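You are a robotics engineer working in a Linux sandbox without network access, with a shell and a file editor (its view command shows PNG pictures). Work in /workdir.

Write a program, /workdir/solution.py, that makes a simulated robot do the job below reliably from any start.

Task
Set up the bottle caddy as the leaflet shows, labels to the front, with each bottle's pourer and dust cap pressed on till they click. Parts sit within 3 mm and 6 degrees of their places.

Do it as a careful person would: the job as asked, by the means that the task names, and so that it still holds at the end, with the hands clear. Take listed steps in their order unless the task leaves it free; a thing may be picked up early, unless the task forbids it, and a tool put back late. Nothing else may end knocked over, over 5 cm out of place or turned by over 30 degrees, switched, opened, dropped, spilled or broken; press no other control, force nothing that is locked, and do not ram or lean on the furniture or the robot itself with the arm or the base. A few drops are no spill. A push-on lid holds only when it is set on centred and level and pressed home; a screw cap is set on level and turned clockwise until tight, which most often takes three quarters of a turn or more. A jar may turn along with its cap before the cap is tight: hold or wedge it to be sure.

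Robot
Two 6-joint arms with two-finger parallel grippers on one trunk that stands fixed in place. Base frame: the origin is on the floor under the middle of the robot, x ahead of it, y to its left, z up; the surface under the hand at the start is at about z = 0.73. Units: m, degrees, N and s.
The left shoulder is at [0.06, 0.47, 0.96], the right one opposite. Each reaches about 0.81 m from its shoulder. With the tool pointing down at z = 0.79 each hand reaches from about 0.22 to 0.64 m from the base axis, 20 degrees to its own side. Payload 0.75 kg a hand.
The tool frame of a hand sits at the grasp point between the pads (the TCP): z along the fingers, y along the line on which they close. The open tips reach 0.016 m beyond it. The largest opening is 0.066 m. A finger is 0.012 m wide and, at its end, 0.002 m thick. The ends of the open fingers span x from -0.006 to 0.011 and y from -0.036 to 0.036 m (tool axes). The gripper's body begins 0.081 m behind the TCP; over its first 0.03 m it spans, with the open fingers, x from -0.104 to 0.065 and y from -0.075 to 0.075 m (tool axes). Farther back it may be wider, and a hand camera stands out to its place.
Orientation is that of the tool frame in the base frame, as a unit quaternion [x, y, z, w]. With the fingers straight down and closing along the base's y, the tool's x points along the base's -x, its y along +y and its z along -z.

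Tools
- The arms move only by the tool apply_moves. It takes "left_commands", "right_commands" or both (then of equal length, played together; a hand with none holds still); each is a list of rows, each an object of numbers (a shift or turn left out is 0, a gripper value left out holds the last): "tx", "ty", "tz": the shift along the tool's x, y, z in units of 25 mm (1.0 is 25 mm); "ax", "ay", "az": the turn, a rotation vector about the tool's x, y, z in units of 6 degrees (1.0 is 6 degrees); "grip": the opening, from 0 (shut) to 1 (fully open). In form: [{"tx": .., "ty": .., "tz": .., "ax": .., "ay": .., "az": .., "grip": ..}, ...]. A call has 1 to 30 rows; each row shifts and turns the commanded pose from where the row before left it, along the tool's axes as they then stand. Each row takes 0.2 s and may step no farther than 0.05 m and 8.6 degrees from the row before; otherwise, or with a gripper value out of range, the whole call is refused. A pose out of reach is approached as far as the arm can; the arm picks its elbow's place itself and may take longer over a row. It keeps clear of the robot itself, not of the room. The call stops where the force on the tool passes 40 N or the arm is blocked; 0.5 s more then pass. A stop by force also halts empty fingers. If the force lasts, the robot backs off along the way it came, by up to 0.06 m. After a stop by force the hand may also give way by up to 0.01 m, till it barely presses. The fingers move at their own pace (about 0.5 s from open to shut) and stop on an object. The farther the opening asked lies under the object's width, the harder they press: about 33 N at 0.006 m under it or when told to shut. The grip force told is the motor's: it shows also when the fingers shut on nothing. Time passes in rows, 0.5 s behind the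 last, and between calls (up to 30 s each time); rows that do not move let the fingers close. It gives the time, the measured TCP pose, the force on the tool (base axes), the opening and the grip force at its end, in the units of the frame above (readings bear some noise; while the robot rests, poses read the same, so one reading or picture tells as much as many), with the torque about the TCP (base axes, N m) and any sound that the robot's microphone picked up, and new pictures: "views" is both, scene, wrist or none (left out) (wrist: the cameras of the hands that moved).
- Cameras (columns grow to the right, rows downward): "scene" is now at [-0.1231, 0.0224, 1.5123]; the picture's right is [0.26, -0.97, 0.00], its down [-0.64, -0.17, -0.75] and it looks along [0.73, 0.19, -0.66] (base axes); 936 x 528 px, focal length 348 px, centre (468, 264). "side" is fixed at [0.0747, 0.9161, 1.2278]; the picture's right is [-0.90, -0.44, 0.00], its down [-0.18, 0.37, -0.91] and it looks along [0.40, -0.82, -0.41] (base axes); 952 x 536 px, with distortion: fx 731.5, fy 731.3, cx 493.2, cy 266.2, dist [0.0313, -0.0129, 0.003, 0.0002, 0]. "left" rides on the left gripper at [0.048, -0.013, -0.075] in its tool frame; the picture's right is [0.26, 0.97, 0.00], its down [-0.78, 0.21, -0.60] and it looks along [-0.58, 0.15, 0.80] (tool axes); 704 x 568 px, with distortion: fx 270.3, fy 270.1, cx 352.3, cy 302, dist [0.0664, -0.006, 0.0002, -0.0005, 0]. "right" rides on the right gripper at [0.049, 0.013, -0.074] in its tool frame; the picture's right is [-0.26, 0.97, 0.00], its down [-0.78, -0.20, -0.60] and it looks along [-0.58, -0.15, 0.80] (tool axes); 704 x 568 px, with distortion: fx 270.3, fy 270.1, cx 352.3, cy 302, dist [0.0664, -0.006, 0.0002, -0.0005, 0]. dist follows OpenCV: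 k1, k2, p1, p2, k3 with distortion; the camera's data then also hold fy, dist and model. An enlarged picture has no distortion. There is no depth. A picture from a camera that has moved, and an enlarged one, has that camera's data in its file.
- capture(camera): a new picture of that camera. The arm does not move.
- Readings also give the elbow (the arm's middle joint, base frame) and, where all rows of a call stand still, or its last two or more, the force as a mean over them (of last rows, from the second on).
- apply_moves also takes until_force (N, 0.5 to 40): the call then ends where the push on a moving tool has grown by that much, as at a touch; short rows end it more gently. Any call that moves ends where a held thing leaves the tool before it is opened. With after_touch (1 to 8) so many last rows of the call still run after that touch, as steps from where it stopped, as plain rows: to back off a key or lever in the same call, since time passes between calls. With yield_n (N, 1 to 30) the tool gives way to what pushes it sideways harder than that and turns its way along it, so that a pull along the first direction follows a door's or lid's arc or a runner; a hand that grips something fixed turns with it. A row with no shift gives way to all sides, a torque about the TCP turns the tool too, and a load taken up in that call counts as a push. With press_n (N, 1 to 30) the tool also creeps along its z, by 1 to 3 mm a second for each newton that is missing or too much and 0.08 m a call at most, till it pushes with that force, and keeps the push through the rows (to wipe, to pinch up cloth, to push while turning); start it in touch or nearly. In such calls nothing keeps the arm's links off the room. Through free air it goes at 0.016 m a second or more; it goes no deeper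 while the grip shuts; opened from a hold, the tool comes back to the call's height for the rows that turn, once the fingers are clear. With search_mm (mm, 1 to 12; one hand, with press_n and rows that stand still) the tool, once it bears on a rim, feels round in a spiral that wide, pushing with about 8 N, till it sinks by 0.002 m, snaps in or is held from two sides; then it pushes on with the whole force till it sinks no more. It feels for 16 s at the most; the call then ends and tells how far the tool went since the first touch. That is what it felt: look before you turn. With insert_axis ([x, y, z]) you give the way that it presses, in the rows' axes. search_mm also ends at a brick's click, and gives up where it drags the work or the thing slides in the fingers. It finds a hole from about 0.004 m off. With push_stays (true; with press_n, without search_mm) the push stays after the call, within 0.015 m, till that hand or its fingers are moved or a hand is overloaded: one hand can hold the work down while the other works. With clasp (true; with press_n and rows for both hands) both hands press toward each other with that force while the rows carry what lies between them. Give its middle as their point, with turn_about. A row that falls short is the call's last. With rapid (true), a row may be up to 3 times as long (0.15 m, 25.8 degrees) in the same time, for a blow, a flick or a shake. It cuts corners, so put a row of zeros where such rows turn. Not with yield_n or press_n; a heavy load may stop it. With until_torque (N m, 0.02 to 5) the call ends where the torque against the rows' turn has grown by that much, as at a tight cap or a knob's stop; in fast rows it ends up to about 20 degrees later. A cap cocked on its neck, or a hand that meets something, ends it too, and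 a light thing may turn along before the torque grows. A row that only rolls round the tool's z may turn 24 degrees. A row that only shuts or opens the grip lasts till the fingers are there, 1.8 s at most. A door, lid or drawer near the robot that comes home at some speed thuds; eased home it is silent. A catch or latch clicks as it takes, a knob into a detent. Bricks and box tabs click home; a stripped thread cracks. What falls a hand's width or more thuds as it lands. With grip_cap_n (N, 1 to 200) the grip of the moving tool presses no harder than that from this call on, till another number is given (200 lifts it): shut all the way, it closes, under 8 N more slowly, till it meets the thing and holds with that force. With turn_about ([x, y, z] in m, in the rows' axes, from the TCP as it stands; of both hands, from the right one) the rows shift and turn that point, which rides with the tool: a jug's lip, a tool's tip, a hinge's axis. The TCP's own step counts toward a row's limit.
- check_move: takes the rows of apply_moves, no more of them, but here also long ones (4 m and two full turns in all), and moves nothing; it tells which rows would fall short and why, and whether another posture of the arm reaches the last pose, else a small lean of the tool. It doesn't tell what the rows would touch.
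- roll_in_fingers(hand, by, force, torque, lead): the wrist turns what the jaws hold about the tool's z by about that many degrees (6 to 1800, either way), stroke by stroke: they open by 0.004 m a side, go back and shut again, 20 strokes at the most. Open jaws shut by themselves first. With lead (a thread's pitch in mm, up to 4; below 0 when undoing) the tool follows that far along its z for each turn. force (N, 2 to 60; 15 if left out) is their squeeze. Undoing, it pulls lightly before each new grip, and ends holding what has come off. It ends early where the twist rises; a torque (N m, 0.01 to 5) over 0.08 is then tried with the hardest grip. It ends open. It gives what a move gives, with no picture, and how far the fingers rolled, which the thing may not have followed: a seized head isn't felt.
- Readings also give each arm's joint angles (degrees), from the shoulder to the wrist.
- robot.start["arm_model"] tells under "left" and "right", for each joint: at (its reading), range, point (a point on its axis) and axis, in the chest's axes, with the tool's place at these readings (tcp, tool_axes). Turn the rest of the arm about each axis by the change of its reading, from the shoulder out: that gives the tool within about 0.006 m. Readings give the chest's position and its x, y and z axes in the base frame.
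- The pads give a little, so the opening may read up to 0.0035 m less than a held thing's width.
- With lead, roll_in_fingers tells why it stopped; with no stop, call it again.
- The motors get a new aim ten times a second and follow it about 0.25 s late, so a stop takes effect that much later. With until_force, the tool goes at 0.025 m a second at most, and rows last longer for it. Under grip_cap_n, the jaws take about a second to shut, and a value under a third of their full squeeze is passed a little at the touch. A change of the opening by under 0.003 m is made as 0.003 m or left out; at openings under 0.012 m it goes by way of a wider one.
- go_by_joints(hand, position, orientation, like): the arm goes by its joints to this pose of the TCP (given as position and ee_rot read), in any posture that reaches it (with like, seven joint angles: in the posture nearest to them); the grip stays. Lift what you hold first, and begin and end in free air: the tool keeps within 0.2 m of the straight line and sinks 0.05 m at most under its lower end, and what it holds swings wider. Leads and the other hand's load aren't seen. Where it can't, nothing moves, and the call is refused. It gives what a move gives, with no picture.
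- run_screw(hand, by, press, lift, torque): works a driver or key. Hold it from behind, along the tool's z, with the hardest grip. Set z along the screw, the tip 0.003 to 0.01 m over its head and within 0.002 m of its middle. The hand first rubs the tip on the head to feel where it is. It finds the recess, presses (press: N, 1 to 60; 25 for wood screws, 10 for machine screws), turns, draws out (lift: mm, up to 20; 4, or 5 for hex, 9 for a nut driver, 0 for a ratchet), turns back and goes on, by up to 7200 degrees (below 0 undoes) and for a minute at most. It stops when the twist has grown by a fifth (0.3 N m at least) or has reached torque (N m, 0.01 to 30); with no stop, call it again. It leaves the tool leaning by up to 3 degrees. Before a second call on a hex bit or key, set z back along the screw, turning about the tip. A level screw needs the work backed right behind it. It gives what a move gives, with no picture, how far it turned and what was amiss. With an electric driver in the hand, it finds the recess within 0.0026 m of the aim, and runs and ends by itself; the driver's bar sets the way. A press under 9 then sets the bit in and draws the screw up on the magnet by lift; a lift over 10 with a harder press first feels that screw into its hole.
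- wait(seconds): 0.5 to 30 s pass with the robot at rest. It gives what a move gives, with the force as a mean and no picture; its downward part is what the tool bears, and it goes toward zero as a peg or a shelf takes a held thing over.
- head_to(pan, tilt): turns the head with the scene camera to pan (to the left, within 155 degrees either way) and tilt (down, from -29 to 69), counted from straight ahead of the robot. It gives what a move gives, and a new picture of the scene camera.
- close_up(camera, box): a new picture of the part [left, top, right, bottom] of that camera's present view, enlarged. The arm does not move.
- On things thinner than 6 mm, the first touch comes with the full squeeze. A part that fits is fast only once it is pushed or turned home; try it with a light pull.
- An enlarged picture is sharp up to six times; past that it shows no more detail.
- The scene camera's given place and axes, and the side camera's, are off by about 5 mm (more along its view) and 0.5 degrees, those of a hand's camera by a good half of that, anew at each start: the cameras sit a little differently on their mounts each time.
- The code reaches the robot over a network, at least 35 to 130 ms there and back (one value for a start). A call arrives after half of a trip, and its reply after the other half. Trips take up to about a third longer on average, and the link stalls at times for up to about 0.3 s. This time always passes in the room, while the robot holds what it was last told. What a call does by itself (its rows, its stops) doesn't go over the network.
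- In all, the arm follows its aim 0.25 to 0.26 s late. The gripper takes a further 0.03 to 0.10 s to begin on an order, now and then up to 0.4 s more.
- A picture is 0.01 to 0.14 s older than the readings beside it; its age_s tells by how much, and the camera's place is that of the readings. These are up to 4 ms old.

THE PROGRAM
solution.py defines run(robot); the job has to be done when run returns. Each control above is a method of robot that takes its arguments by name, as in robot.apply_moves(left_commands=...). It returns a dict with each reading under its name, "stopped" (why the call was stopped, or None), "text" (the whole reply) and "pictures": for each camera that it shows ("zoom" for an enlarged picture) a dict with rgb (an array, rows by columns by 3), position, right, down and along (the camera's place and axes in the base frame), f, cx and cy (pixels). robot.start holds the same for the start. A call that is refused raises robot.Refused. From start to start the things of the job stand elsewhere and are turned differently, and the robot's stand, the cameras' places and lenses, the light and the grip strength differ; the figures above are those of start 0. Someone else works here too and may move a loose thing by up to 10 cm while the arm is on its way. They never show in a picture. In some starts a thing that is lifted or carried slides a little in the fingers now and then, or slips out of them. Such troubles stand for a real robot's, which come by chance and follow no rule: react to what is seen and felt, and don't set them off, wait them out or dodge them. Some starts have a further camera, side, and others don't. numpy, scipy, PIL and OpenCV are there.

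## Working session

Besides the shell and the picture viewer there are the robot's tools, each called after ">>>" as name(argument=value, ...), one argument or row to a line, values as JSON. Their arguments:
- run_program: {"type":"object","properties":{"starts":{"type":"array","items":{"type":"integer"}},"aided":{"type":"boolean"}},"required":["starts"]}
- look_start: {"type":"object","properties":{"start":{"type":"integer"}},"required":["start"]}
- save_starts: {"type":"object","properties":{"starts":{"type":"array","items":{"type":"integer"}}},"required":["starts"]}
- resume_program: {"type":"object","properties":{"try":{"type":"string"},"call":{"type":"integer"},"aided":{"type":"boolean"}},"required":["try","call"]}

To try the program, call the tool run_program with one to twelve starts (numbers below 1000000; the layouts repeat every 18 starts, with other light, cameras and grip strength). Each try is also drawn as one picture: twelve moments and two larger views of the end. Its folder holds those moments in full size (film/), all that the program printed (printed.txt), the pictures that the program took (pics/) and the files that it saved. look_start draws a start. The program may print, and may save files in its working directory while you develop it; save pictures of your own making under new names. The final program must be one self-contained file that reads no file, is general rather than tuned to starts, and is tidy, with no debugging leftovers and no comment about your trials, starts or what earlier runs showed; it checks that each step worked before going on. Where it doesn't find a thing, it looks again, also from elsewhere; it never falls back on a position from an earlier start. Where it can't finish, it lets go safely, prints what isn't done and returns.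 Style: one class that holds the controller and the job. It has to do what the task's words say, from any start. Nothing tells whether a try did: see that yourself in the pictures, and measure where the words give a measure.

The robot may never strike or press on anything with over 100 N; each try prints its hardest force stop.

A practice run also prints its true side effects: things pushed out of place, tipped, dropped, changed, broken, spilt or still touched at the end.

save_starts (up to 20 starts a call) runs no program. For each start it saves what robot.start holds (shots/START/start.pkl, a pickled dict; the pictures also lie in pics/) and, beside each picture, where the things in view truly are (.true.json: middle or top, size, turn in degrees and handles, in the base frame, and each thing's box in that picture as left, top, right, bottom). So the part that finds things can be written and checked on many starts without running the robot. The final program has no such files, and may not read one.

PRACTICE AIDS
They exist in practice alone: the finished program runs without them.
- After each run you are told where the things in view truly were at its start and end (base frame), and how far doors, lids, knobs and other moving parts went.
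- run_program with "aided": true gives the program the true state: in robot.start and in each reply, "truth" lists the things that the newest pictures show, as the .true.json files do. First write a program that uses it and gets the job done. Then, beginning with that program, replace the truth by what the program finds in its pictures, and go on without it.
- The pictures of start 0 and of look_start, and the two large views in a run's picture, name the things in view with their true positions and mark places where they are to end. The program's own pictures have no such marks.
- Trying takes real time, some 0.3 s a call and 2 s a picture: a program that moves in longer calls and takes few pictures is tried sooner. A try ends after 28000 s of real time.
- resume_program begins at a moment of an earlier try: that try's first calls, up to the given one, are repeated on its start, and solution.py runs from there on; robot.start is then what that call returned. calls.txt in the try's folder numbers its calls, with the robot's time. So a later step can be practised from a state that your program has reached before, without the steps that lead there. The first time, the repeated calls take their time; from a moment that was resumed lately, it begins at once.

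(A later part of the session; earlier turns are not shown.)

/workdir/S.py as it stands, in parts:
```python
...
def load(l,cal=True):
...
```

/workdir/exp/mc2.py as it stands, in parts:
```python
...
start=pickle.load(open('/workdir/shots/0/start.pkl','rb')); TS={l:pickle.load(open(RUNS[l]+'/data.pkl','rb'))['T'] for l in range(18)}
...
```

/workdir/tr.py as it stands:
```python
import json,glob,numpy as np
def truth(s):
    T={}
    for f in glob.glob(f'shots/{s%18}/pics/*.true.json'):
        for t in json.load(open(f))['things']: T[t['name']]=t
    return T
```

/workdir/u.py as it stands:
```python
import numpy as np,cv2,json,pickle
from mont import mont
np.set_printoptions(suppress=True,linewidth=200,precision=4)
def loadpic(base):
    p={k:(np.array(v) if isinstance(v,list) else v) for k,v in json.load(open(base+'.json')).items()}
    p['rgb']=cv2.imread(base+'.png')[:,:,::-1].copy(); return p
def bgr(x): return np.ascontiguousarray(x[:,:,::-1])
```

View /workdir/runs/023_start209/film.png

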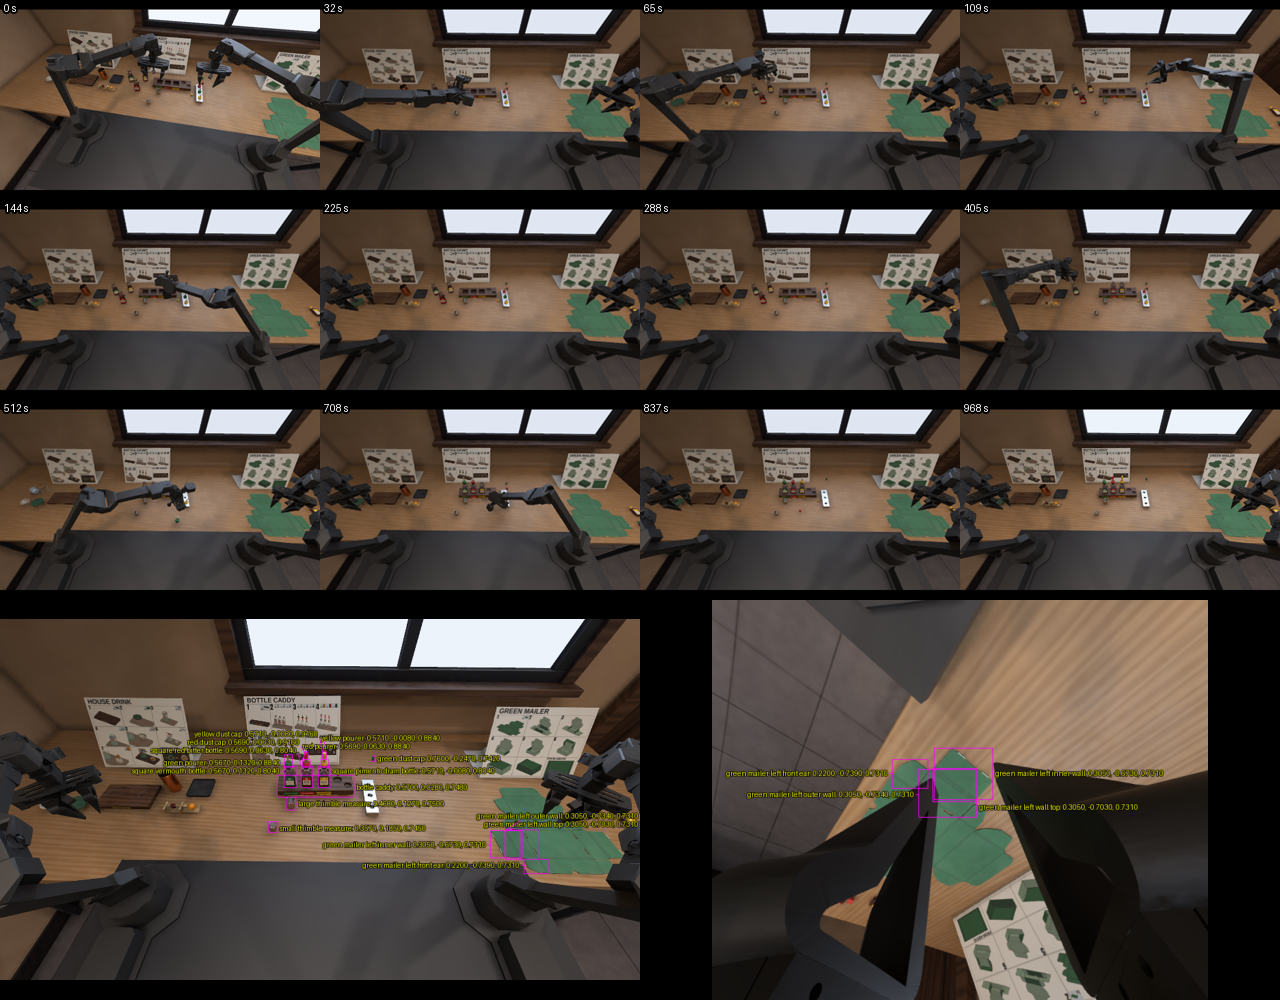

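```bash
cd /workdir && cat src/g_plan.py src/c_arm.py
```

```text
# ---------------------------------------------------------------- clearance, routes and grasps

FIXTURES = [solid(grid((0, 1200), (-1200, 1200), (600, 726))), solid(grid((-200, 178), (-620, 620), (700, 835)))]
AMPLE = 25 * MM


def clearance(hand, path, balls, obstacles):
    """For each set of joint angles, how far the forearm and the balls (tool axes) stay from the obstacles."""
    poses, points, _ = linkage(hand, np.asarray(path))
    elbow, wrist = points[:, 2], points[:, 3]
    arm = np.concatenate([np.linspace(elbow, wrist, 8, axis=1), carry(poses, [-0.155 * EZ])], axis=1)
    centres = np.concatenate([carry(poses, balls[:, :3]), arm], axis=1)
    radii = np.r_[balls[:, 3], np.full(9, 48 * MM)]
    result = np.full(len(poses), AMPLE)
    x, y, z = np.moveaxis(centres, 2, 0).copy()
    for obstacle in obstacles:
        low, high = obstacle.corners.min(0)[:, None] - AMPLE - radii, obstacle.corners.max(0)[:, None] + AMPLE + radii
        step, ball = np.nonzero((z < high[2]) & (x > low[0]) & (x < high[0]) & (y > low[1]) & (y < high[1]))
        depth = obstacle.planes[:, :3] @ centres[step, ball].T + obstacle.planes[:, 3:]
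        np.minimum.at(result, step, depth.max(0) - radii[ball])
    return result


def raised(hand, q, height, back):
    """The posture with the tool turned the same way, at least at this height, and nearer to the shoulder."""
    pose = tool_pose(hand, q)
    wrist = pose[:3, 3] - WRIST_TO_TCP * pose[:3, 2] - SHOULDER[hand]
    up, out = wrist[2] + max(0, height - pose[2, 3]), np.hypot(*wrist[:2])
    pull = out - np.clip(out - back, 0.22, np.sqrt(max(0.578 ** 2 - up ** 2, 0.05)))
    return np.clip(joints_for(hand, shifted(pose, np.r_[-pull * unit(wrist[:2]), up - wrist[2]])),
                   JOINT_LOW - 3 * DEG, JOINT_HIGH + 3 * DEG)


def levelled(hand, path, upward):
    """The path with the wrist bent so that the given direction (tool axes) keeps pointing up, and the lean left."""
    path = path.copy()
    for _ in range(8):
        poses, _, axes = linkage(hand, path)
        up = poses[:, :3, :3] @ upward
        slope = np.cross(axes[:, 3:], up[:, None])
        step = np.linalg.solve(slope @ slope.transpose(0, 2, 1) + 0.03 * np.eye(3), slope @ (EZ - up)[..., None])
        path[1:-1, 3:] += np.clip(step[1:-1, :, 0], -0.3, 0.3)
        path[1:-1] = np.clip(path[1:-1], JOINT_LOW - 6 * DEG, JOINT_HIGH + 4 * DEG)
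    return path, np.arccos(min(up[:, 2].min(), 1))


def upright_bottle(hand, q, held):
    """Whether the hand holds a bottle that is to stay upright on its way between these postures."""
    return held and held.shape.kind == "bottle" and (tool_pose(hand, q) @ held.pose)[..., 2, 2].min() > 0.94


def at_heights(hand, path, heights):
    """The path with the tool at these heights, if the arm can follow that; else as it is."""
    poses = tool_pose(hand, path)
    poses[:, 2, 3] = heights
    moved = joints_for(hand, poses)
    return moved if joint_room(moved).min() > -7 * DEG and abs(np.diff(moved, axis=0)).max() < 12 * DEG else path


def find_route(hand, start, goal, gap, held, obstacles, wished_height):
    """The path of joint angles that keeps well clear, else the one that keeps clearest; None if none does."""
    ends, balls = np.array([start, goal]), hand_balls(round(gap, 3))
    if held:
        balls = np.vstack([balls, np.pad(carry(held.pose, held.shape.corners), ((0, 0), (0, 1)))])
    at_ends, places = clearance(hand, ends, balls, obstacles), tool_pose(hand, ends)[:, :3, 3]
    best, least_lack = None, 12 * MM
    heights = {min(places[:, 2].max() + rise, 1.11) for rise in (0, 0.015, 0.035, 0.06, 0.09, 0.13, 0.18, 0.24, 0.3)}
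    heights = sorted({0, *heights} if held else (0, 0.82, 0.86, 0.9, 0.94, 0.98, 1.02, 1.06, 1.11))
    detours = sorted(itertools.product((0, 0.06, 0.14, -0.08), heights),
                     key=lambda detour: abs(detour[1] - wished_height) + (0.1 if held else 20) * abs(detour[0]))
    for back, height in detours:
        corners = np.array([start, *(raised(hand, q, height, pull) for q, pull in ((start, 0), (start, back), (goal, back), (goal, 0))), goal])
        path, levels = np.hsplit(np.vstack([np.linspace(a, b, 2 + int(abs((b - a) * (4, 4, 3, 1, 1.5, 1, 0)).max() / (4 * DEG)))
                                            for a, b in itertools.pairwise(np.c_[corners, tool_pose(hand, corners)[:, 2, 3]])]), [6])
        path, lean = levelled(hand, path, held.pose[:3, 2]) if upright_bottle(hand, ends, held) else (path, 0)
        if held:
            path = at_heights(hand, path, levels[:, 0])
        away = np.linalg.norm(tool_pose(hand, path)[:, None, :2, 3] - places[:, :2], axis=2)
        wanted = np.minimum((at_ends - 1 * MM + 0.2 * away).min(1), 17 * MM)
        room = clearance(hand, path, balls, obstacles)
        lack = max((wanted - room).max(), 11 * MM * (lean > 22 * DEG))
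        if lack < least_lack and room.min() > min(0, at_ends.min() - 1 * MM):
            best, least_lack = path, lack
        if least_lack <= 0:
            break
    return best


def paced(hand, path, stride):
    """The path cut into steps of at most this length, which begin and end gently."""
    poses = tool_pose(hand, path)
    effort = np.maximum(np.linalg.norm(np.diff(poses[:, :3, 3], axis=0), axis=1), 0.22 * abs(np.diff(path, axis=0)).max(1))
    covered = np.r_[0, np.cumsum(effort + 1e-9)]
    count = int(covered[-1] / stride) + 4
    speed = np.minimum(np.minimum(np.arange(1, count + 1), np.arange(count, 0, -1)), 3)
    return np.transpose([np.interp(np.cumsum(speed) / speed.sum() * covered[-1], covered, angles) for angles in path.T])


RELAY_COST = 5.0


def squared(shape, pose):
    """A round part's pose, rolled about its axis till its y is level."""
    if shape.turns:
        return pose
    axis = pose[:3, 2]
    x = unit(np.cross(EY if abs(axis[2]) > 0.95 else np.cross(EZ, axis), axis))
    return frame(pose[:3, 3], np.c_[x, np.cross(axis, x), axis])


def tool_costs(hand, grasp, tools, obstacles):
    """How awkward it is to take or leave a part with the tool in each of these poses; infinite where impossible.

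    Using up the allowances in the joints' ranges and around the hand is the last resort."""
    costs, level = np.full(tools.shape[:-2], np.inf), (abs(tools[..., 2, 1]) < 0.45) & (tools[..., 2, 2] < -0.05)
    low, high = (joints_for(hand, shifted(tools[level], lift)) for lift in (0, grasp.up))
    room = np.minimum(joint_room(low), joint_room(high))
    clear, reached = np.full(len(room), -np.inf), (room > -2.5 * DEG) & (abs(high - low).max(1) < 35 * DEG)
    clear[reached] = np.minimum(*(clearance(hand, q[reached], hand_balls(grasp.opening), obstacles) for q in (low, high)))
    lean = np.arccos(np.clip(-tools[level][:, 2, 2], -1, 1))
    cost = (lean / (35 * DEG)) ** 2 + 3 * ramp(-room, -12 * DEG, 0) ** 2 + 6 * ramp(-clear, -10 * MM, 0) ** 2
    cost += 0.1 * (low[:, 3] ** 2 + low[:, 5] ** 2) + 12 * ramp(abs(tools[level][:, 2, 1]), 0.1, 0.22)
    costs[level] = np.where(clear > -2.5 * MM, cost + 5 * np.maximum(-np.minimum(room / DEG, clear / MM), 0), np.inf)
    return costs


def stance_cost(grasp, pose):
    return grasp.costs[0 if pose[2, 2] < 0.8 else 1 if pose[2, 3] < TABLE + 5 * MM else 2]


def grasp_costs(shape, pose, obstacles):
    """The costs of having the part in this pose, for each hand, each grasp's tilts, and each heading."""
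    return np.array([np.vstack([tool_costs(hand, grasp, squared(shape, pose) @ grasp.tools, obstacles) + stance_cost(grasp, pose)
                                for grasp in shape.grasps]) for hand in SIDES])


def free_spots(obstacles):
    """Places on the table, between the arms, with room around them."""
    cells = grid(np.arange(0.27, 0.46, 0.03), np.arange(-0.3, 0.31, 0.03), [TABLE])
    room = distance_to([part for part in obstacles if part.corners[:, 2].max() > TABLE], cells + 0.01 * EZ)
    wishes = np.vstack([grid((0.3, 0.39), (-0.12, 0, 0.12), [TABLE]), grid([0.33], (-0.27, 0.27), [TABLE])])
    best = np.unique([(np.linalg.norm(cells - wish, axis=1) + 2 * np.maximum(0.08 - room, 0) + (room < 0.05)).argmin()
                      for wish in wishes])
    return cells[best[room[best] >= 0.05]]


def relay_stops(shape, lying, obstacles):
    """The ways to leave the part on a free spot of the table for a new grip, with their costs."""
    for spot in free_spots(obstacles):
        costs = grasp_costs(shape, frame(spot), obstacles)
        for count, yaw in enumerate(HEADINGS if shape.turns else [0]):
            yield frame(spot, about(EZ, yaw)), np.roll(costs, -count, axis=2)
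        for yaw in HEADINGS[::3] if lying else []:
            pose = resting(shape, spot, about(EZ, yaw) @ about(EY, 90 * DEG))
            costs = grasp_costs(shape, pose, obstacles)
            for count in range(0, 24, 6 if shape.turns else 24):
                yield pose @ frame(axes=about(EZ, HEADINGS[count])), np.roll(costs, -count, axis=2)


def transfers(shape, pose, goals, obstacles):
    """The first legs of the ways, direct or by relays, to bring a part to one of the goals; the best come first."""
    def any_heading(costs):
        return costs if shape.turns else costs.min(-1, keepdims=True)

    grips = [(grasp, tools) for grasp in shape.grasps for tools in grasp.tools]
    askew = np.where([np.arange(len(HEADINGS)) % grasp.stride for grasp, _ in grips], np.inf, 0)
    start = grasp_costs(shape, pose, obstacles) + askew
    stops = [(goal, grasp_costs(shape, goal, obstacles)) for goal in goals]
    if min((any_heading(start) + costs).min() for _, costs in stops) > start.min() + RELAY_COST / 2:
        stops += relay_stops(shape, pose[2, 2] < 0.8, obstacles)
    tables = any_heading(np.array([costs for _, costs in stops]) + askew)
    to_go = np.where(np.arange(len(stops)) < len(goals), 0, np.inf)[:, None, None, None]
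    for _ in range(4):
        onward = tables + (tables + to_go).min(0)
        to_go[len(goals):] = onward[len(goals):].min((1, 2, 3), keepdims=True) + RELAY_COST
    total, via = start + (tables + to_go).min(0), np.broadcast_to((tables + to_go).argmin(0), start.shape)
    for hand, grip, heading in zip(*np.unravel_index(np.argsort(total, axis=None)[:40], total.shape)):
        if np.isfinite(total[hand, grip, heading]):
            grasp, tools = grips[grip]
            yield Record(hand=list(SIDES)[hand], grasp=grasp, grip=tools[heading], stop=stops[via[hand, grip, heading]][0])


def ways_down(hand, held, stops, near, obstacles):
    """The stops at which the hand can leave what it holds, each with the tool's pose; the best come first."""
    rolls = frame(axes=about(EZ, np.zeros(1) if held.shape.turns else np.arange(72) * 5 * DEG))
    tools = np.array(stops)[:, None] @ rolls @ inverse(held.pose)
    costs = tool_costs(hand, held.grasp, tools, obstacles) + 0.5 * np.tanh(5 * abs(joints_for(hand, tools) - near).max(-1))
    costs += [[stance_cost(held.grasp, stop)] for stop in stops]
    order = zip(*np.unravel_index(np.argsort(costs, axis=None)[:12], costs.shape))
    return [(stops[stop], tools[stop, roll]) for stop, roll in order if np.isfinite(costs[stop, roll])]


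def vantages(lens, point, toward, distance, screens, obstacles):
    """Postures from which a hand's camera sees the point from about that direction: (merit, hand, joint angles)."""
    ways = unit(spokes(12)[:, None] + np.tan(np.array([30, 42, 55, 68, 82]) * DEG)[:, None] * EZ).reshape(-1, 3)
    ways = ways[[not hidden(point + distance * way, point[None], screens, 2 * MM)[0] for way in ways]]
    axes = tool_axes(HEADINGS, np.arange(-60, 61, 15)[:, None] * DEG).reshape(-1, 3, 3)
    tools = frame(point + distance * ways[:, None] - axes @ lens.mount[:3, 3], axes).reshape(-1, 4, 4)
    q, local = joints_for(lens.camera, tools), np.einsum("nji,nj->ni", tools[:, :3, :3], point - tools[:, :3, 3])
    central = unit(local - lens.mount[:3, 3]) @ lens.mount[:3, 2]
    usable = (joint_room(q) > 0) & (central > 0.76) & ~hidden(lens.mount[:3, 3], local, hand_solids(WIDEST), 12 * MM)
    merit = np.repeat(ways @ toward, len(axes)) + 0.8 * central - 0.15 * hidden(lens.mount[:3, 3], local, hand_solids(WIDEST), 24 * MM)
    best = np.flatnonzero(usable)[np.argsort(-merit[usable])[:600]]
    best = best[clearance(lens.camera, q[best], hand_balls(WIDEST), obstacles) > 18 * MM]
    return [(merit[k], lens.camera, q[k]) for k in best[:1]]


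# ---------------------------------------------------------------- the arms
# The functions here take one set of joint angles (or one pose) or a whole stack of them.

SIDES = {"left": 1, "right": -1}
SHOULDER = {hand: np.array([0.06, 0.47 * side, 0.96]) for hand, side in SIDES.items()}
UPPER_ARM, FOREARM, WRIST_TO_TCP = 0.305853, 0.3, 0.19974
ELBOW_CRANK = np.arctan2(0.05955, 0.3)
# The ranges that are used: inside the joints' limits, and short of a straight elbow or wrist.
JOINT_LOW = np.array([-110, -60, 44, -150, 18, -166]) * DEG
JOINT_HIGH = np.array([110, 66, 160, 150, 119, 166]) * DEG
STIFFNESS = np.array([140, 240, 300, 78, 90, 20])
# How an arm differs from its readings: the joints' zeros, a shift of the tool, the camera's mount.
ZEROS, SHIFT, MOUNT = slice(0, 6), slice(6, 9), slice(9, 15)
ARM_ERROR_SIGMA = np.repeat([1.5 * DEG, 3 * DEG, 8 * MM, 3 * MM, 0.3 * DEG], 3)


def posture(hand, degrees):
    """Joint angles of either arm from those of the right one."""
    return np.array(degrees) * DEG * np.where([1, 0, 0, 1, 0, 1], -SIDES[hand], 1)


def linkage(hand, q):
    """The tool's pose, a point on each joint's axis, and the axes."""
    q = np.moveaxis(q, -1, 0)
    plane = about(EZ, q[0])
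    elbow = SHOULDER[hand] + UPPER_ARM * (plane @ about(EY, q[1] + ELBOW_CRANK))[..., 2]
    forearm = plane @ about(EY, q[1] + q[2]) @ about(EZ, q[3])
    wrist = elbow + FOREARM * forearm[..., 2]
    axes = forearm @ about(EY, q[4]) @ about(EZ, q[5])
    shoulder = np.broadcast_to(SHOULDER[hand], elbow.shape)
    return (frame(wrist + WRIST_TO_TCP * axes[..., 2], axes),
            np.stack([shoulder, shoulder, elbow, wrist, wrist, wrist], -2),
            np.stack([plane[..., 2], plane[..., 1], plane[..., 1], forearm[..., 2], forearm[..., 1], axes[..., 2]], -2))


def tool_pose(hand, q):
    return linkage(hand, q)[0]


def joints_for(hand, pose):
    """Inverse kinematics, elbow up; toward a pose out of reach the arm is stretched."""
    axes = pose[..., :3, :3]
    x, y, z = np.moveaxis(pose[..., :3, 3] - WRIST_TO_TCP * axes[..., 2] - SHOULDER[hand], -1, 0)
    bend = np.arccos(np.clip((x * x + y * y + z * z - UPPER_ARM ** 2 - FOREARM ** 2) / (2 * UPPER_ARM * FOREARM), -1, 1))
    lean = np.arctan2(np.hypot(x, y), z) - np.arctan2(FOREARM * np.sin(bend), UPPER_ARM + FOREARM * np.cos(bend))
    rest = np.swapaxes(about(EZ, np.arctan2(y, x)) @ about(EY, lean + bend), -1, -2) @ axes
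    return np.stack([np.arctan2(y, x), lean - ELBOW_CRANK, bend + ELBOW_CRANK,
                     np.arctan2(rest[..., 1, 2], rest[..., 0, 2]), np.arccos(np.clip(rest[..., 2, 2], -1, 1)),
                     np.arctan2(rest[..., 2, 1], -rest[..., 2, 0])], -1)


def joint_room(q):
    return np.minimum(q - JOINT_LOW, JOINT_HIGH - q).min(-1)


def weight_torques(hand, q, load, links=1.0):
    """What a load (N) at the TCP and the links' own weight put on each joint."""
    pose, points, axes = linkage(hand, q)
    _, shoulder, elbow, wrist = np.moveaxis(points, -2, 0)[:4]
    weights = [(1, 8 * links, (shoulder + elbow) / 2), (2, 7 * links, (elbow + wrist) / 2),
               (5, 9 * links, wrist + 0.07 * pose[..., :3, 2]), (5, load, pose[..., :3, 3])]
    return sum(weight * ((place[..., None, :] - points) * np.cross(axes, EZ)).sum(-1) * (np.arange(6) <= last)
               for last, weight, place in weights)


def read_pose(reply, hand):
    return frame(reply[f"{hand}_position"], Rotation.from_quat(reply[f"{hand}_ee_rot"]).as_matrix())


def true_joints(hand, reading, error):
    return joints_for(hand, shifted(reading, error[SHIFT])) + error[ZEROS]


def reading_at(hand, q, error):
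    """The pose that the robot reads when its joints truly stand at q."""
    return shifted(tool_pose(hand, q - error[ZEROS]), -error[SHIFT])
```

```bash
cd /workdir && sed -n 60,246p src/b_shapes.py; cat exp/mc2.py; ./py - <<'EOF'
import pickle
s=pickle.load(open('shots/0/start.pkl','rb'))
for j in s['arm_model']['right']['joints'] if 'joints' in s['arm_model']['right'] else s['arm_model']['right'].items(): print(j)
EOF
```

```text
def grid(xs, ys, zs):
    return np.array(list(itertools.product(xs, ys, zs)), float)


def rings(*profile, count=12):
    return np.vstack([radius * spokes(count) + z * EZ for radius, z in profile])


def marks(points, colour, sign=1):
    return np.c_[np.asarray(points) * MM, np.tile([colour, sign], (len(points), 1))]


def solid(*points):
    """The convex hull of the points: its corners and its planes (normal, offset; negative inside)."""
    hull = ConvexHull(np.vstack(points) * MM)
    return Record(corners=hull.points[hull.vertices],
                  planes=hull.equations[np.unique(hull.equations.round(5), axis=0, return_index=True)[1]])


def placed(solids, pose):
    return [Record(corners=carry(pose, part.corners), planes=part.planes @ inverse(pose)) for part in solids]


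def make_shape(edges, tells, solids, **traits):
    corners = np.vstack([part.corners for part in solids])
    return Record(edges=np.vstack(edges), marks=np.vstack(tells), solids=solids, corners=corners,
                  middle=(corners.min(0) + corners.max(0)) / 2, **traits)


TILTS, HEADINGS = np.arange(-19, 21)[:, None] * 9 * DEG, np.arange(24) * 15 * DEG


def tool_axes(heading, tilt):
    """The fingers point down, leaning by tilt toward the heading."""
    return about(EZ, heading) @ about(EY, np.pi - tilt)


def across(least=0, most=180):
    """The tool's axes for closing across a part's axis, with a tilt to it between these bounds."""
    return tool_axes(HEADINGS, TILTS[(abs(TILTS) > (least - 1) * DEG) & (abs(TILTS) < (most + 1) * DEG), None])


def grasp(height, reach, width, hover, axes, costs=(1, 0, 0), stride=1):
    """The pads take a part at this height on its axis, where it is this wide, and the tips reach this far past it.

    The hand comes and goes by way of a place that is higher by hover. The costs tell how ill the grasp suits a part
    that has fallen, that stands on the table, and that stands on something else. Of the headings, it takes one in stride."""
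    point, pads = height * MM * EZ, np.array([2, 0, 16 - reach]) * MM
    return Record(point=point, pads=pads, width=width * MM, opening=(width + 16) * MM, up=hover * MM * EZ,
                  tools=frame(point - axes @ pads, axes), costs=costs, stride=stride)


SQUARE_POCKETS = {GREEN: (-104, 0, 10), RED: (-34, 0, 10), YELLOW: (36, 0, 10)}
ROUND_POCKETS = {"large": ((96, 16, 24), 17.5, 40), "small": ((138, -16, 24), 14.5, 31)}


def caddy_shape():
    edges = [rectangle(36 * EZ, (160, 45), (1, 0), (0, 1), 6), flank((0, 6), (0, 34), 6, core=(160, 45))]
    for x, y, _ in SQUARE_POCKETS.values():
        edges += [rectangle((x, y, 34), (24, 24), (-1, 0), (-1, 1), 6),
                  rectangle((x, y, 36), (26, 26), (0, 1), (-1, 1), 6, shows=ON_OUTLINE)]
    for (x, y, _), radius, _ in ROUND_POCKETS.values():
        edges += [circle((x, y, 34), radius + 0.8, (-1, 0), (-1, 1), 6),
                  circle((x, y, 36), radius + 2.8, (0, 1), (-1, 1), 6, shows=ON_OUTLINE)]
    along = np.linspace(-148, 148, 10)
    tells = [marks(grid(along, (-34, 34), [30]), DARK), marks(grid(along[::2], (-75, 75), [18]), DARK, -1),
             marks(grid((-185, 185), (-30, -15, 0, 15, 30), [18]), DARK, -1)]
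    return make_shape(edges, tells, [solid(grid((-160, 160), (-45, 45), (0, 36)))], kind="caddy", turns=1, least_match=0.42)


def leaflet_shape():
    lean = about(EX, -30 * DEG).T
    sheet = np.array([(-210, 0, 6), (210, 0, 6), (210, 0, 303), (-210, 0, 303)]) @ lean
    across, up = np.linspace(-195, 195, 8), np.linspace(20, 285, 6)
    tells = [marks(grid(across, [0], up[[0, -1]]) @ lean, WHITE), marks(grid(across[[0, -1]], [0], up) @ lean, WHITE),
             marks(grid(across, [0], (-12, 322)) @ lean, WHITE, -1), marks(grid((-228, 228), [0], up) @ lean, WHITE, -1)]
    return make_shape([border(sheet, 10)], tells, [solid(sheet, grid((-210, 210), (0, 193), [0]))],
                      kind="leaflet", turns=1, least_match=0.45)


def holder_shape():
    along = np.linspace(-82, 82, 8)
    tells = [marks(grid((-19, 19), along, [24]), WHITE), marks(grid((-36, 36), along[1::2], [24]), WHITE, -1),
             marks(grid((-18, -6, 6, 18), (-102, 102), [24]), WHITE, -1)]
    return make_shape([rectangle(24 * EZ, (25, 90), (1, 0), (0, 1), 4)], tells,
                      [solid(grid((-25, 25), (-90, 90), (0, 24)))], kind="holder", turns=2, least_match=0.45)


def label_marks(low, high):
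    return grid((-12, -8, 8, 12), [-23], np.linspace(low, high, 3)) * MM


def bottle_shape(colour=None):
    """Without a colour: a bottle whose label hasn't been seen."""
    edges = [flank((5, 14), (5, 82), 4, core=(18, 18), weight=0.7), flank((12, 108), (12, 120), 2.5),
             circle(127 * EZ, 13.4, (1, 0), (1, 1), 1.5, shows=ON_OUTLINE), flank((13.4, 121), (13.4, 127), 1.5),
             circle(128 * EZ, 12.4, (1, 1), (0, 1), 1.5, shows=ON_OUTLINE),
             circle(128 * EZ, 10.2, (0, 1), (-1, 1), 2.5, weight=0.5)]
    for out in spokes(4):
        middle, reach = 23 * out + 84 * EZ, 18 * np.cross(EZ, out)
        edges.append(line(middle - reach, middle + reach, out, out + 0.8 * EZ, 2.5, shows=ON_OUTLINE))
    if colour:
        edges.append(border([(-16, -23, 64), (16, -23, 64), (16, -23, 80.5), (-16, -23, 80.5)], 2, colour=colour))
        edges += [line((x, -23, 38), (x, -23, 63), -EY, x * EX, 2, shows=FROM_FRONT) for x in (-16, 16)]
    body = np.vstack([grid((-23, 23), (-20, 20), (0, 84)), grid((-20, 20), (-23, 23), (0, 84))])
    tells = [marks(rings((19, 40), (13, 62), (8, 72), count=8), WINE), marks(rings((52, 75), count=8), WINE, -1)]
    return make_shape(edges, tells, [solid(body, rings((13, 105), count=8)), solid(rings((13.4, 100), (13.4, 128)))],
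                      kind="bottle", turns=1 if colour else 4, least_match=0.42, entry=26 * MM,
                      core=solid(body * (1, 1, 0.95)), colours=(WINE, GREY, GREEN, RED, YELLOW),
                      grasps=[grasp(122, 14, 26.8, 44, across(0, 99), (9, 0, 0)),
                              grasp(55, 12, 46, 80, across(27, 153), (1, 1, np.inf), 6)])


def pourer_shape(colour):
    collar = dict(shows=ON_OUTLINE, colour=colour)
    edges = [flank((14.5, 21.5), (14.5, 32), 1.5, colour=colour), circle(20 * EZ, 13, (1, -1), (0, -1), 1.5, **collar),
             circle(21.5 * EZ, 14.5, (1, 0), (1, -1), 1.5, **collar), circle(32 * EZ, 14.5, (1, 0), (6, 5), 1.5, **collar),
             circle(35 * EZ, 12, (6, 5), (0, 1), 1.5, **collar), circle(4 * EZ, 8.5, (1, 1), (1, -1), 2, shows=ON_OUTLINE),
             flank((4.2, 42), (3, 62), 3), flank((3, 62), (3, 72), 3), circle(72 * EZ, 2.3, (0, 1), (-1, 0), 0.8)]
    tells = [marks(rings((9, 28), count=12), colour), marks(rings((27, 28), count=8), colour, -1)]
    solids = [solid(rings((6, 0), (8.5, 4), (8.5, 20))), solid(rings((13, 20), (14.5, 21.5), (14.5, 32), (12, 35))),
              solid(rings((5, 35), (3, 72), count=8))]
    return make_shape(edges, tells, solids, kind="pourer", turns=0, least_match=0.37, entry=20 * MM,
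                      core=solids[1], colours=[colour], grasps=[grasp(28.5, 4.5, 29, 67, across())])


def cap_shape(colour):
    rim = dict(shows=ON_OUTLINE, colour=colour)
    edges = [flank((7.5, 0), (7.5, 20), 1, colour=colour), flank((7.5, 20), (5.5, 24), 1, colour=colour),
             circle(0 * EZ, 7.5, (1, 0), (0, -1), 1, **rim), circle(20 * EZ, 7.5, (1, 0), (2, 1), 1, **rim),
             circle(24 * EZ, 5.5, (2, 1), (0, 1), 1, **rim),
             circle(24 * EZ, 5.5, (0, 1), (2, 1), 1.5, shows=FROM_FRONT), circle(0 * EZ, 7.5, (0, -1), (1, 0), 2, shows=FROM_FRONT)]
    tells = [marks(rings((3, 7), (3, 17), count=6), colour), marks(rings((21, 12), count=12), colour, -1)]
    endwise = about(EZ, HEADINGS) @ about(EX, [[-np.pi / 2], [np.pi / 2]])
    body = solid(rings((7.5, 0), (7.5, 20), (5.5, 24)))
    return make_shape(edges, tells, [body], kind="cap", turns=0, least_match=0.35, entry=15 * MM, core=body, colours=[colour],
                      grasps=[grasp(13, 6, 15, 35, across()), grasp(12, 4, 24, 35, endwise, (2, np.inf, np.inf))])


def measure_shape(radius, height):
    edges = [circle(height * EZ, radius - 0.5, (1, 0), (0, 1), 1.5), flank((radius, 2), (radius, height), 3, weight=0.5)]
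    tells = [marks(rings((radius - 4, height), (5, height), count=8), GREY),
             marks(rings((radius + 6, height), count=12), GREY, -1)]
    body = solid(rings((radius, 0), (radius, height)))
    return make_shape(edges, tells, [body], kind="measure", turns=0, least_match=0.5, entry=12 * MM, core=body, colours=[GREY],
                      grasps=[grasp(height - 9, 8, 2 * radius, 33, across()),
                              grasp(height - 4, 8, 2 * radius, 33, across(0, 63), (np.inf, 6, 3))])


# The hand in tool axes, as stacks of rectangles (z, x from, x to, y from, y to); a finger's y counts from its pad.
WIDEST = 66 * MM
FINGER = [(16, -3, 8, 0, 2), (-20, -18, 15, 3.5, 21), (-30, -23, 18, 4.5, 25), (-43, -28, 26, 6, 29), (-75, -23, 21, 7, 29)]
HAND_BODY = [[(-73, -24, 18, -76, 76), (-99, -36, 28, -76, 76)], [(-99, -44, 16, -22, 22), (-135, -44, 20, -22, 22)],
             [(-94, -106, -95, -25, 25), (-116, -116, -44, -25, 25), (-138, -90, -44, -25, 25)]]
HAND_CAMERA = [(-64, 44, 58, -28, 28), (-80, 36, 68, -30, 30), (-93, 16, 62, -26, 26)]


def sections(stack):
    return [grid((x0, x1), (y0, y1), [z]) for z, x0, x1, y0, y1 in stack]


def finger_stack(side, gap):
    return (np.array(FINGER, float) + np.array([0, 0, 0, 1, 1]) * gap / MM / 2) * (1, 1, 1, side, side)


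def hand_solids(gap):
    stacks = [finger_stack(-1, gap), finger_stack(1, gap), *HAND_BODY]
    return [solid(*pair) for stack in stacks for pair in itertools.pairwise(sections(stack))]


def skin(stack, pitch):
    """Points all over the surface of a stack."""
    points = []
    for upper, lower in itertools.pairwise(np.array(stack, float)):
        for z, x0, x1, y0, y1 in np.linspace(upper, lower, 2 + int((upper[0] - lower[0]) / pitch)):
            layer = grid(*(np.linspace(a, b, 2 + int(abs(b - a) / pitch)) for a, b in ((x0, x1), (y0, y1))), [z])
            points.append(layer[np.isin(layer[:, 0], (x0, x1)) | np.isin(layer[:, 1], (y0, y1)) | (z == stack[0][0])])
    return np.unique(np.vstack(points), axis=0) * MM


@functools.cache
def hand_balls(gap):
    """Small balls (centre, radius) that cover the hand, with more allowance the farther they are from the tips."""
    points = np.vstack([skin(finger_stack(side, gap), 11) for side in (-1, 1)]
                       + [skin(stack, 22) for stack in (*HAND_BODY, HAND_CAMERA)])
    return np.c_[points, 0.05 * (16 * MM - points[:, 2])]
# mc2.py mode n seed : how far from feasible are the no-grip cases
from S import *
import sys,time,collections
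mode,n,rng=sys.argv[1],int(sys.argv[2]),np.random.default_rng(int(sys.argv[3]))
start=pickle.load(open('/workdir/shots/0/start.pkl','rb')); TS={l:pickle.load(open(RUNS[l]+'/data.pkl','rb'))['T'] for l in range(18)}
j=CaddyJob(Record(start=start)); cases=[]; tot=0
for i in range(n):
    l=rng.integers(18); P={k:truepose(TS[l],k) for k in NAMES}; j.span=[0,0]
    for t in j.things: t.seated=False
    for t in j.things: j.note(t,P[t.name])
    for o in j.shut_in(): j.note(o,frame(free_spots(j.obstacles())[0]))
    order=sorted(j.steps[0],key=lambda t:j.seat(t)[1,3])+j.steps[1]+j.steps[2]+j.steps[3]; k=rng.integers(6,11) if mode=='moved' else rng.integers(3); t=order[k]
    for u in order[:k]: j.note(u,j.seat(u))
    ob=j.solids(t)
    for _ in range(300):
        if mode=='moved':
            a=about(EZ,rng.uniform(-.5,.5))@t.pose[:3,:3]; near=carry(t.pose,t.shape.middle)+rng.uniform(.04,.1)*about(EZ,rng.uniform(0,7))[0]
        else:
            a=about(EZ,rng.uniform(0,7))@about(EY,np.pi/2)@about(EZ,rng.integers(4)*np.pi/2); s=max(0,rng.uniform(-1,1)); near=t.pose[:3,3]*(1-s)+s*j.seat(t)[:3,3]+rng.normal(size=3)*.02+.05*a[:,2]
        p=resting(t.shape,np.r_[near[:2],TABLE],a); c=carry(p,np.vstack([t.shape.corners*k+t.shape.middle*(1-k) for k in np.linspace(0,1,9)]))
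        gap=distance_to(ob,c).min()
        if c[:,0].min()>.21 and gap>(12 if mode=='moved' else 1)*MM: break
    j.note(t,p); ob=j.obstacles(t); tot+=1
    if np.isfinite(grasp_costs(t.shape,p,ob).min()): continue
    out=[]
    for lim in(-2.5*DEG,):
        best=(-1,)
        for h in SIDES:
            for g in t.shape.grasps:
                if not np.isfinite(stance_cost(g,p)): continue
                T=(squared(t.shape,p)@g.tools)[:,::g.stride].reshape(-1,4,4); T=T[(abs(T[:,2,1])<.45)&(T[:,2,2]<-.05)]
                lo,hi=joints_for(h,T),joints_for(h,shifted(T,g.up)); ok=(np.minimum(joint_room(lo),joint_room(hi))>lim)&(abs(hi-lo).max(1)<35*DEG)
                if not ok.any(): continue
                c=np.minimum(*(clearance(h,q[ok],hand_balls(g.opening),ob) for q in(lo,hi))); b=c.argmax()
                if c[b]>best[0]:
                    qs=[lo[ok][b],hi[ok][b]]; who={u.name:clearance(h,qs,hand_balls(g.opening),j.solids_of(u)).min() for u in j.things if u is not t}; who['table']=clearance(h,qs,hand_balls(g.opening),FIXTURES).min(); who['side']=clearance(h,qs,hand_balls(g.opening),ob[-4:]).min()
                    B=hand_balls(g.opening); part={'arm':B[:0],'finger':B[B[:,2]>-.06],'body':B[B[:,2]<=-.06]}; part={k:clearance(h,qs,v,ob).min()-1e-6*(k=='arm') for k,v in part.items()}
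                    best=(c[b],h[0],min(who,key=who.get),min(part,key=part.get))
        out.append('unreached' if best[0]==-1 else '%.0f %s %s/%s'%(best[0]/MM,*best[1:]))
    m=carry(p,t.shape.middle); cases.append((l,t.name,p,{u.name:u.pose for u in j.things}))
    print(l,t.name+'L'*int(p[2,2]<.5),(m[:2]/MM).round(),'r%.0f'%(min(np.linalg.norm((m-s)[:2]) for s in SHOULDER.values())/MM),'gap %.0f'%(gap/MM),out,flush=True)
print(len(cases),'of',tot); pickle.dump(cases,open(f'/tmp/{mode}.pkl','wb'))
('at', [62.34, 31.08, 0.0, 42.9, 0.01, 106.84, 62.27])
('range', [[-175.0, 175.0], [-104.0, 70.0], [0.0, 0.0], [2.0, 178.0], [-175.0, 175.0], [-105.0, 126.0], [-175.0, 175.0]])
('point', [[0.06, -0.47, -0.0481], [0.06, -0.47, 0.0], [0.06, -0.47, 0.0], [0.1556, -0.2877, 0.2262], [0.2448, -0.1174, 0.2814], [0.2895, -0.0323, 0.309], [0.2887, -0.0336, 0.2043]])
('axis', [[0.0, 0.0, 1.0], [-0.8857, 0.4643, 0.0], [0.0, 0.0, 0.0], [-0.8857, 0.4643, 0.0], [0.4463, 0.8513, 0.2761], [-0.8857, 0.4643, 0.0002], [-0.0068, -0.0125, -0.9999]])
('slides', [False, False, False, False, False, False, False])
('tcp', [0.2882, -0.0348, 0.1093])
('tool_axes', [[-1.0, -0.0003, 0.006], [-0.0004, 0.9999, -0.0125], [-0.006, -0.0125, -0.9999]])
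```

```bash
cd /workdir && nproc && cp -r src src_old3 && (timeout 560 ./py exp/mc2.py moved 1500 5 > /tmp/before.txt 2>&1; tail -60 /tmp/before.txt)
```

```text
2
16 green cap [ 757. -226.] r739 gap 56 ['unreached']
11 green cap [ 779. -188.] r772 gap 99 ['unreached']
16 green cap [ 759. -234.] r737 gap 64 ['unreached']
0 green cap [ 726. -165.] r733 gap 53 ['unreached']
2 green cap [ 790. -372.] r737 gap 128 ['unreached']
7 green cap [ 754. -165.] r758 gap 86 ['unreached']
3 green capL [ 697. -200.] r692 gap 15 ['-6 r leaflet/finger']
```

```bash
cd /workdir && grep -n -A8 "^def rays" src/*.py; grep -n "rays\|wrap" src/*.py exp/dev.py exp/mock.py exp/drop.py S.py | cut -c1-140; grep -n "joint_room" src/*.py | cut -c1-160; cat exp/drop.py; grep -n -i "stop\|left the" runs/023_start211/calls.txt | head; head -3 runs/023_start211/calls.txt
```

```text
src/d_camera.py:44:def rays(view, pixels):
src/d_camera.py-45-    return local_rays(view, pixels) @ view.pose[:3, :3].T
src/d_camera.py-46-
src/d_camera.py-47-
src/d_camera.py-48-def features(view):
src/d_camera.py-49-    sift = cv2.SIFT_create(1500, contrastThreshold=0.02, enable_precise_upscale=True)
src/d_camera.py-50-    grey = cv2.normalize(cv2.cvtColor(view.rgb, cv2.COLOR_RGB2GRAY), None, 0, 255, cv2.NORM_MINMAX)
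src/d_camera.py-51-    keys, looks = sift.compute(grey, [key for key in sift.detect(grey) if key.size < 12])
src/d_camera.py-52-    if len(keys) < 8:
src/a_geometry.py:27:def wrap(angle):
src/d_camera.py:38:def local_rays(view, pixels):
src/d_camera.py:44:def rays(view, pixels):
src/d_camera.py:45:    return local_rays(view, pixels) @ view.pose[:3, :3].T
src/d_camera.py:54:    return local_rays(view, [key.pt for key in keys]), np.sqrt(looks / looks.sum(1, keepdims=True))
exp/dev.py:32:        t=D.T.get(NAMES.get(n)); tx=['true-fit',(np.array(t['centre'])-carry(r.pose,shape.middle))/MM,'yaw %.0f tilt %.0f'%(wr
src/c_arm.py:54:def joint_room(q):
src/g_plan.py:59:    return moved if joint_room(moved).min() > -7 * DEG and abs(np.diff(moved, axis=0)).max() < 12 * DEG else path
src/g_plan.py:119:    room = np.minimum(joint_room(low), joint_room(high))
src/g_plan.py:203:    usable = (joint_room(q) > 0) & (central > 0.76) & ~hidden(lens.mount[:3, 3], local, hand_solids(WIDEST), 12 * MM)

DROP=Record(rng=np.random.default_rng(),left=2,rate=.25,bottles=1,brate=.45)
def spill(s,h,why):
    arm=s.arms[h]; say('** DROP',arm.held.thing.name,why,(s.tool(h)@arm.held.pose)[:3,3]/MM)
    for g in(arm.held.grasp.width+(24 if arm.held.shape.kind=='bottle' else 8)*MM,): CaddyJob.grip(s,h,g)
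    s.slide(h,shifted(tool_pose(h,arm.target),20*MM*EZ)); CaddyJob.grip(s,h,0)
    s.start_afresh(h); raise Setback('dropped')
_travel=CaddyJob.travel
def travel(s,h,goal,ob):
    arm=s.arms[h]; R=DROP.rng
    if arm.held and sys._getframe(1).f_code.co_name=='bring' and abs(arm.target-goal).max()>8*DEG and not arm.held.thing.setbacks:
        if arm.held.shape.kind=='bottle':
            if DROP.bottles and arm.held.grasp is arm.held.shape.grasps[0] and R.random()<DROP.brate:
                T=tool_pose(h,arm.target); c=frame(carry(T@arm.held.pose,55*MM*EZ))
                for _ in range(60):
                    P=nudged(c,np.r_[0,0,0,spokes(1,R.random())[0]*R.uniform(26,36)*DEG])@inverse(c)@T; q=joints_for(h,P)
                    if joint_room(q)>0 and abs(q-arm.target).max()<60*DEG and clearance(h,[q],hand_balls(.05),ob)[0]>10*MM:
                        DROP.bottles-=1; s.slide(h,P); spill(s,h,'tilted')
        elif DROP.left and R.random()<DROP.rate:
            DROP.left-=1
            if R.random()<.7: spill(s,h,'at lift')
            path=paced(h,s.route(h,goal,ob),.02); k=R.integers(1,len(path)); arm.trim=np.zeros(6); s.follow(h,path[:k],rest=0); spill(s,h,f'{k}/{len(path)}')
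    return _travel(s,h,goal,ob)
CaddyJob.travel=travel
1 2.6 s go_by_joints
2 4.6 s go_by_joints
3 5.7 s head_to
```

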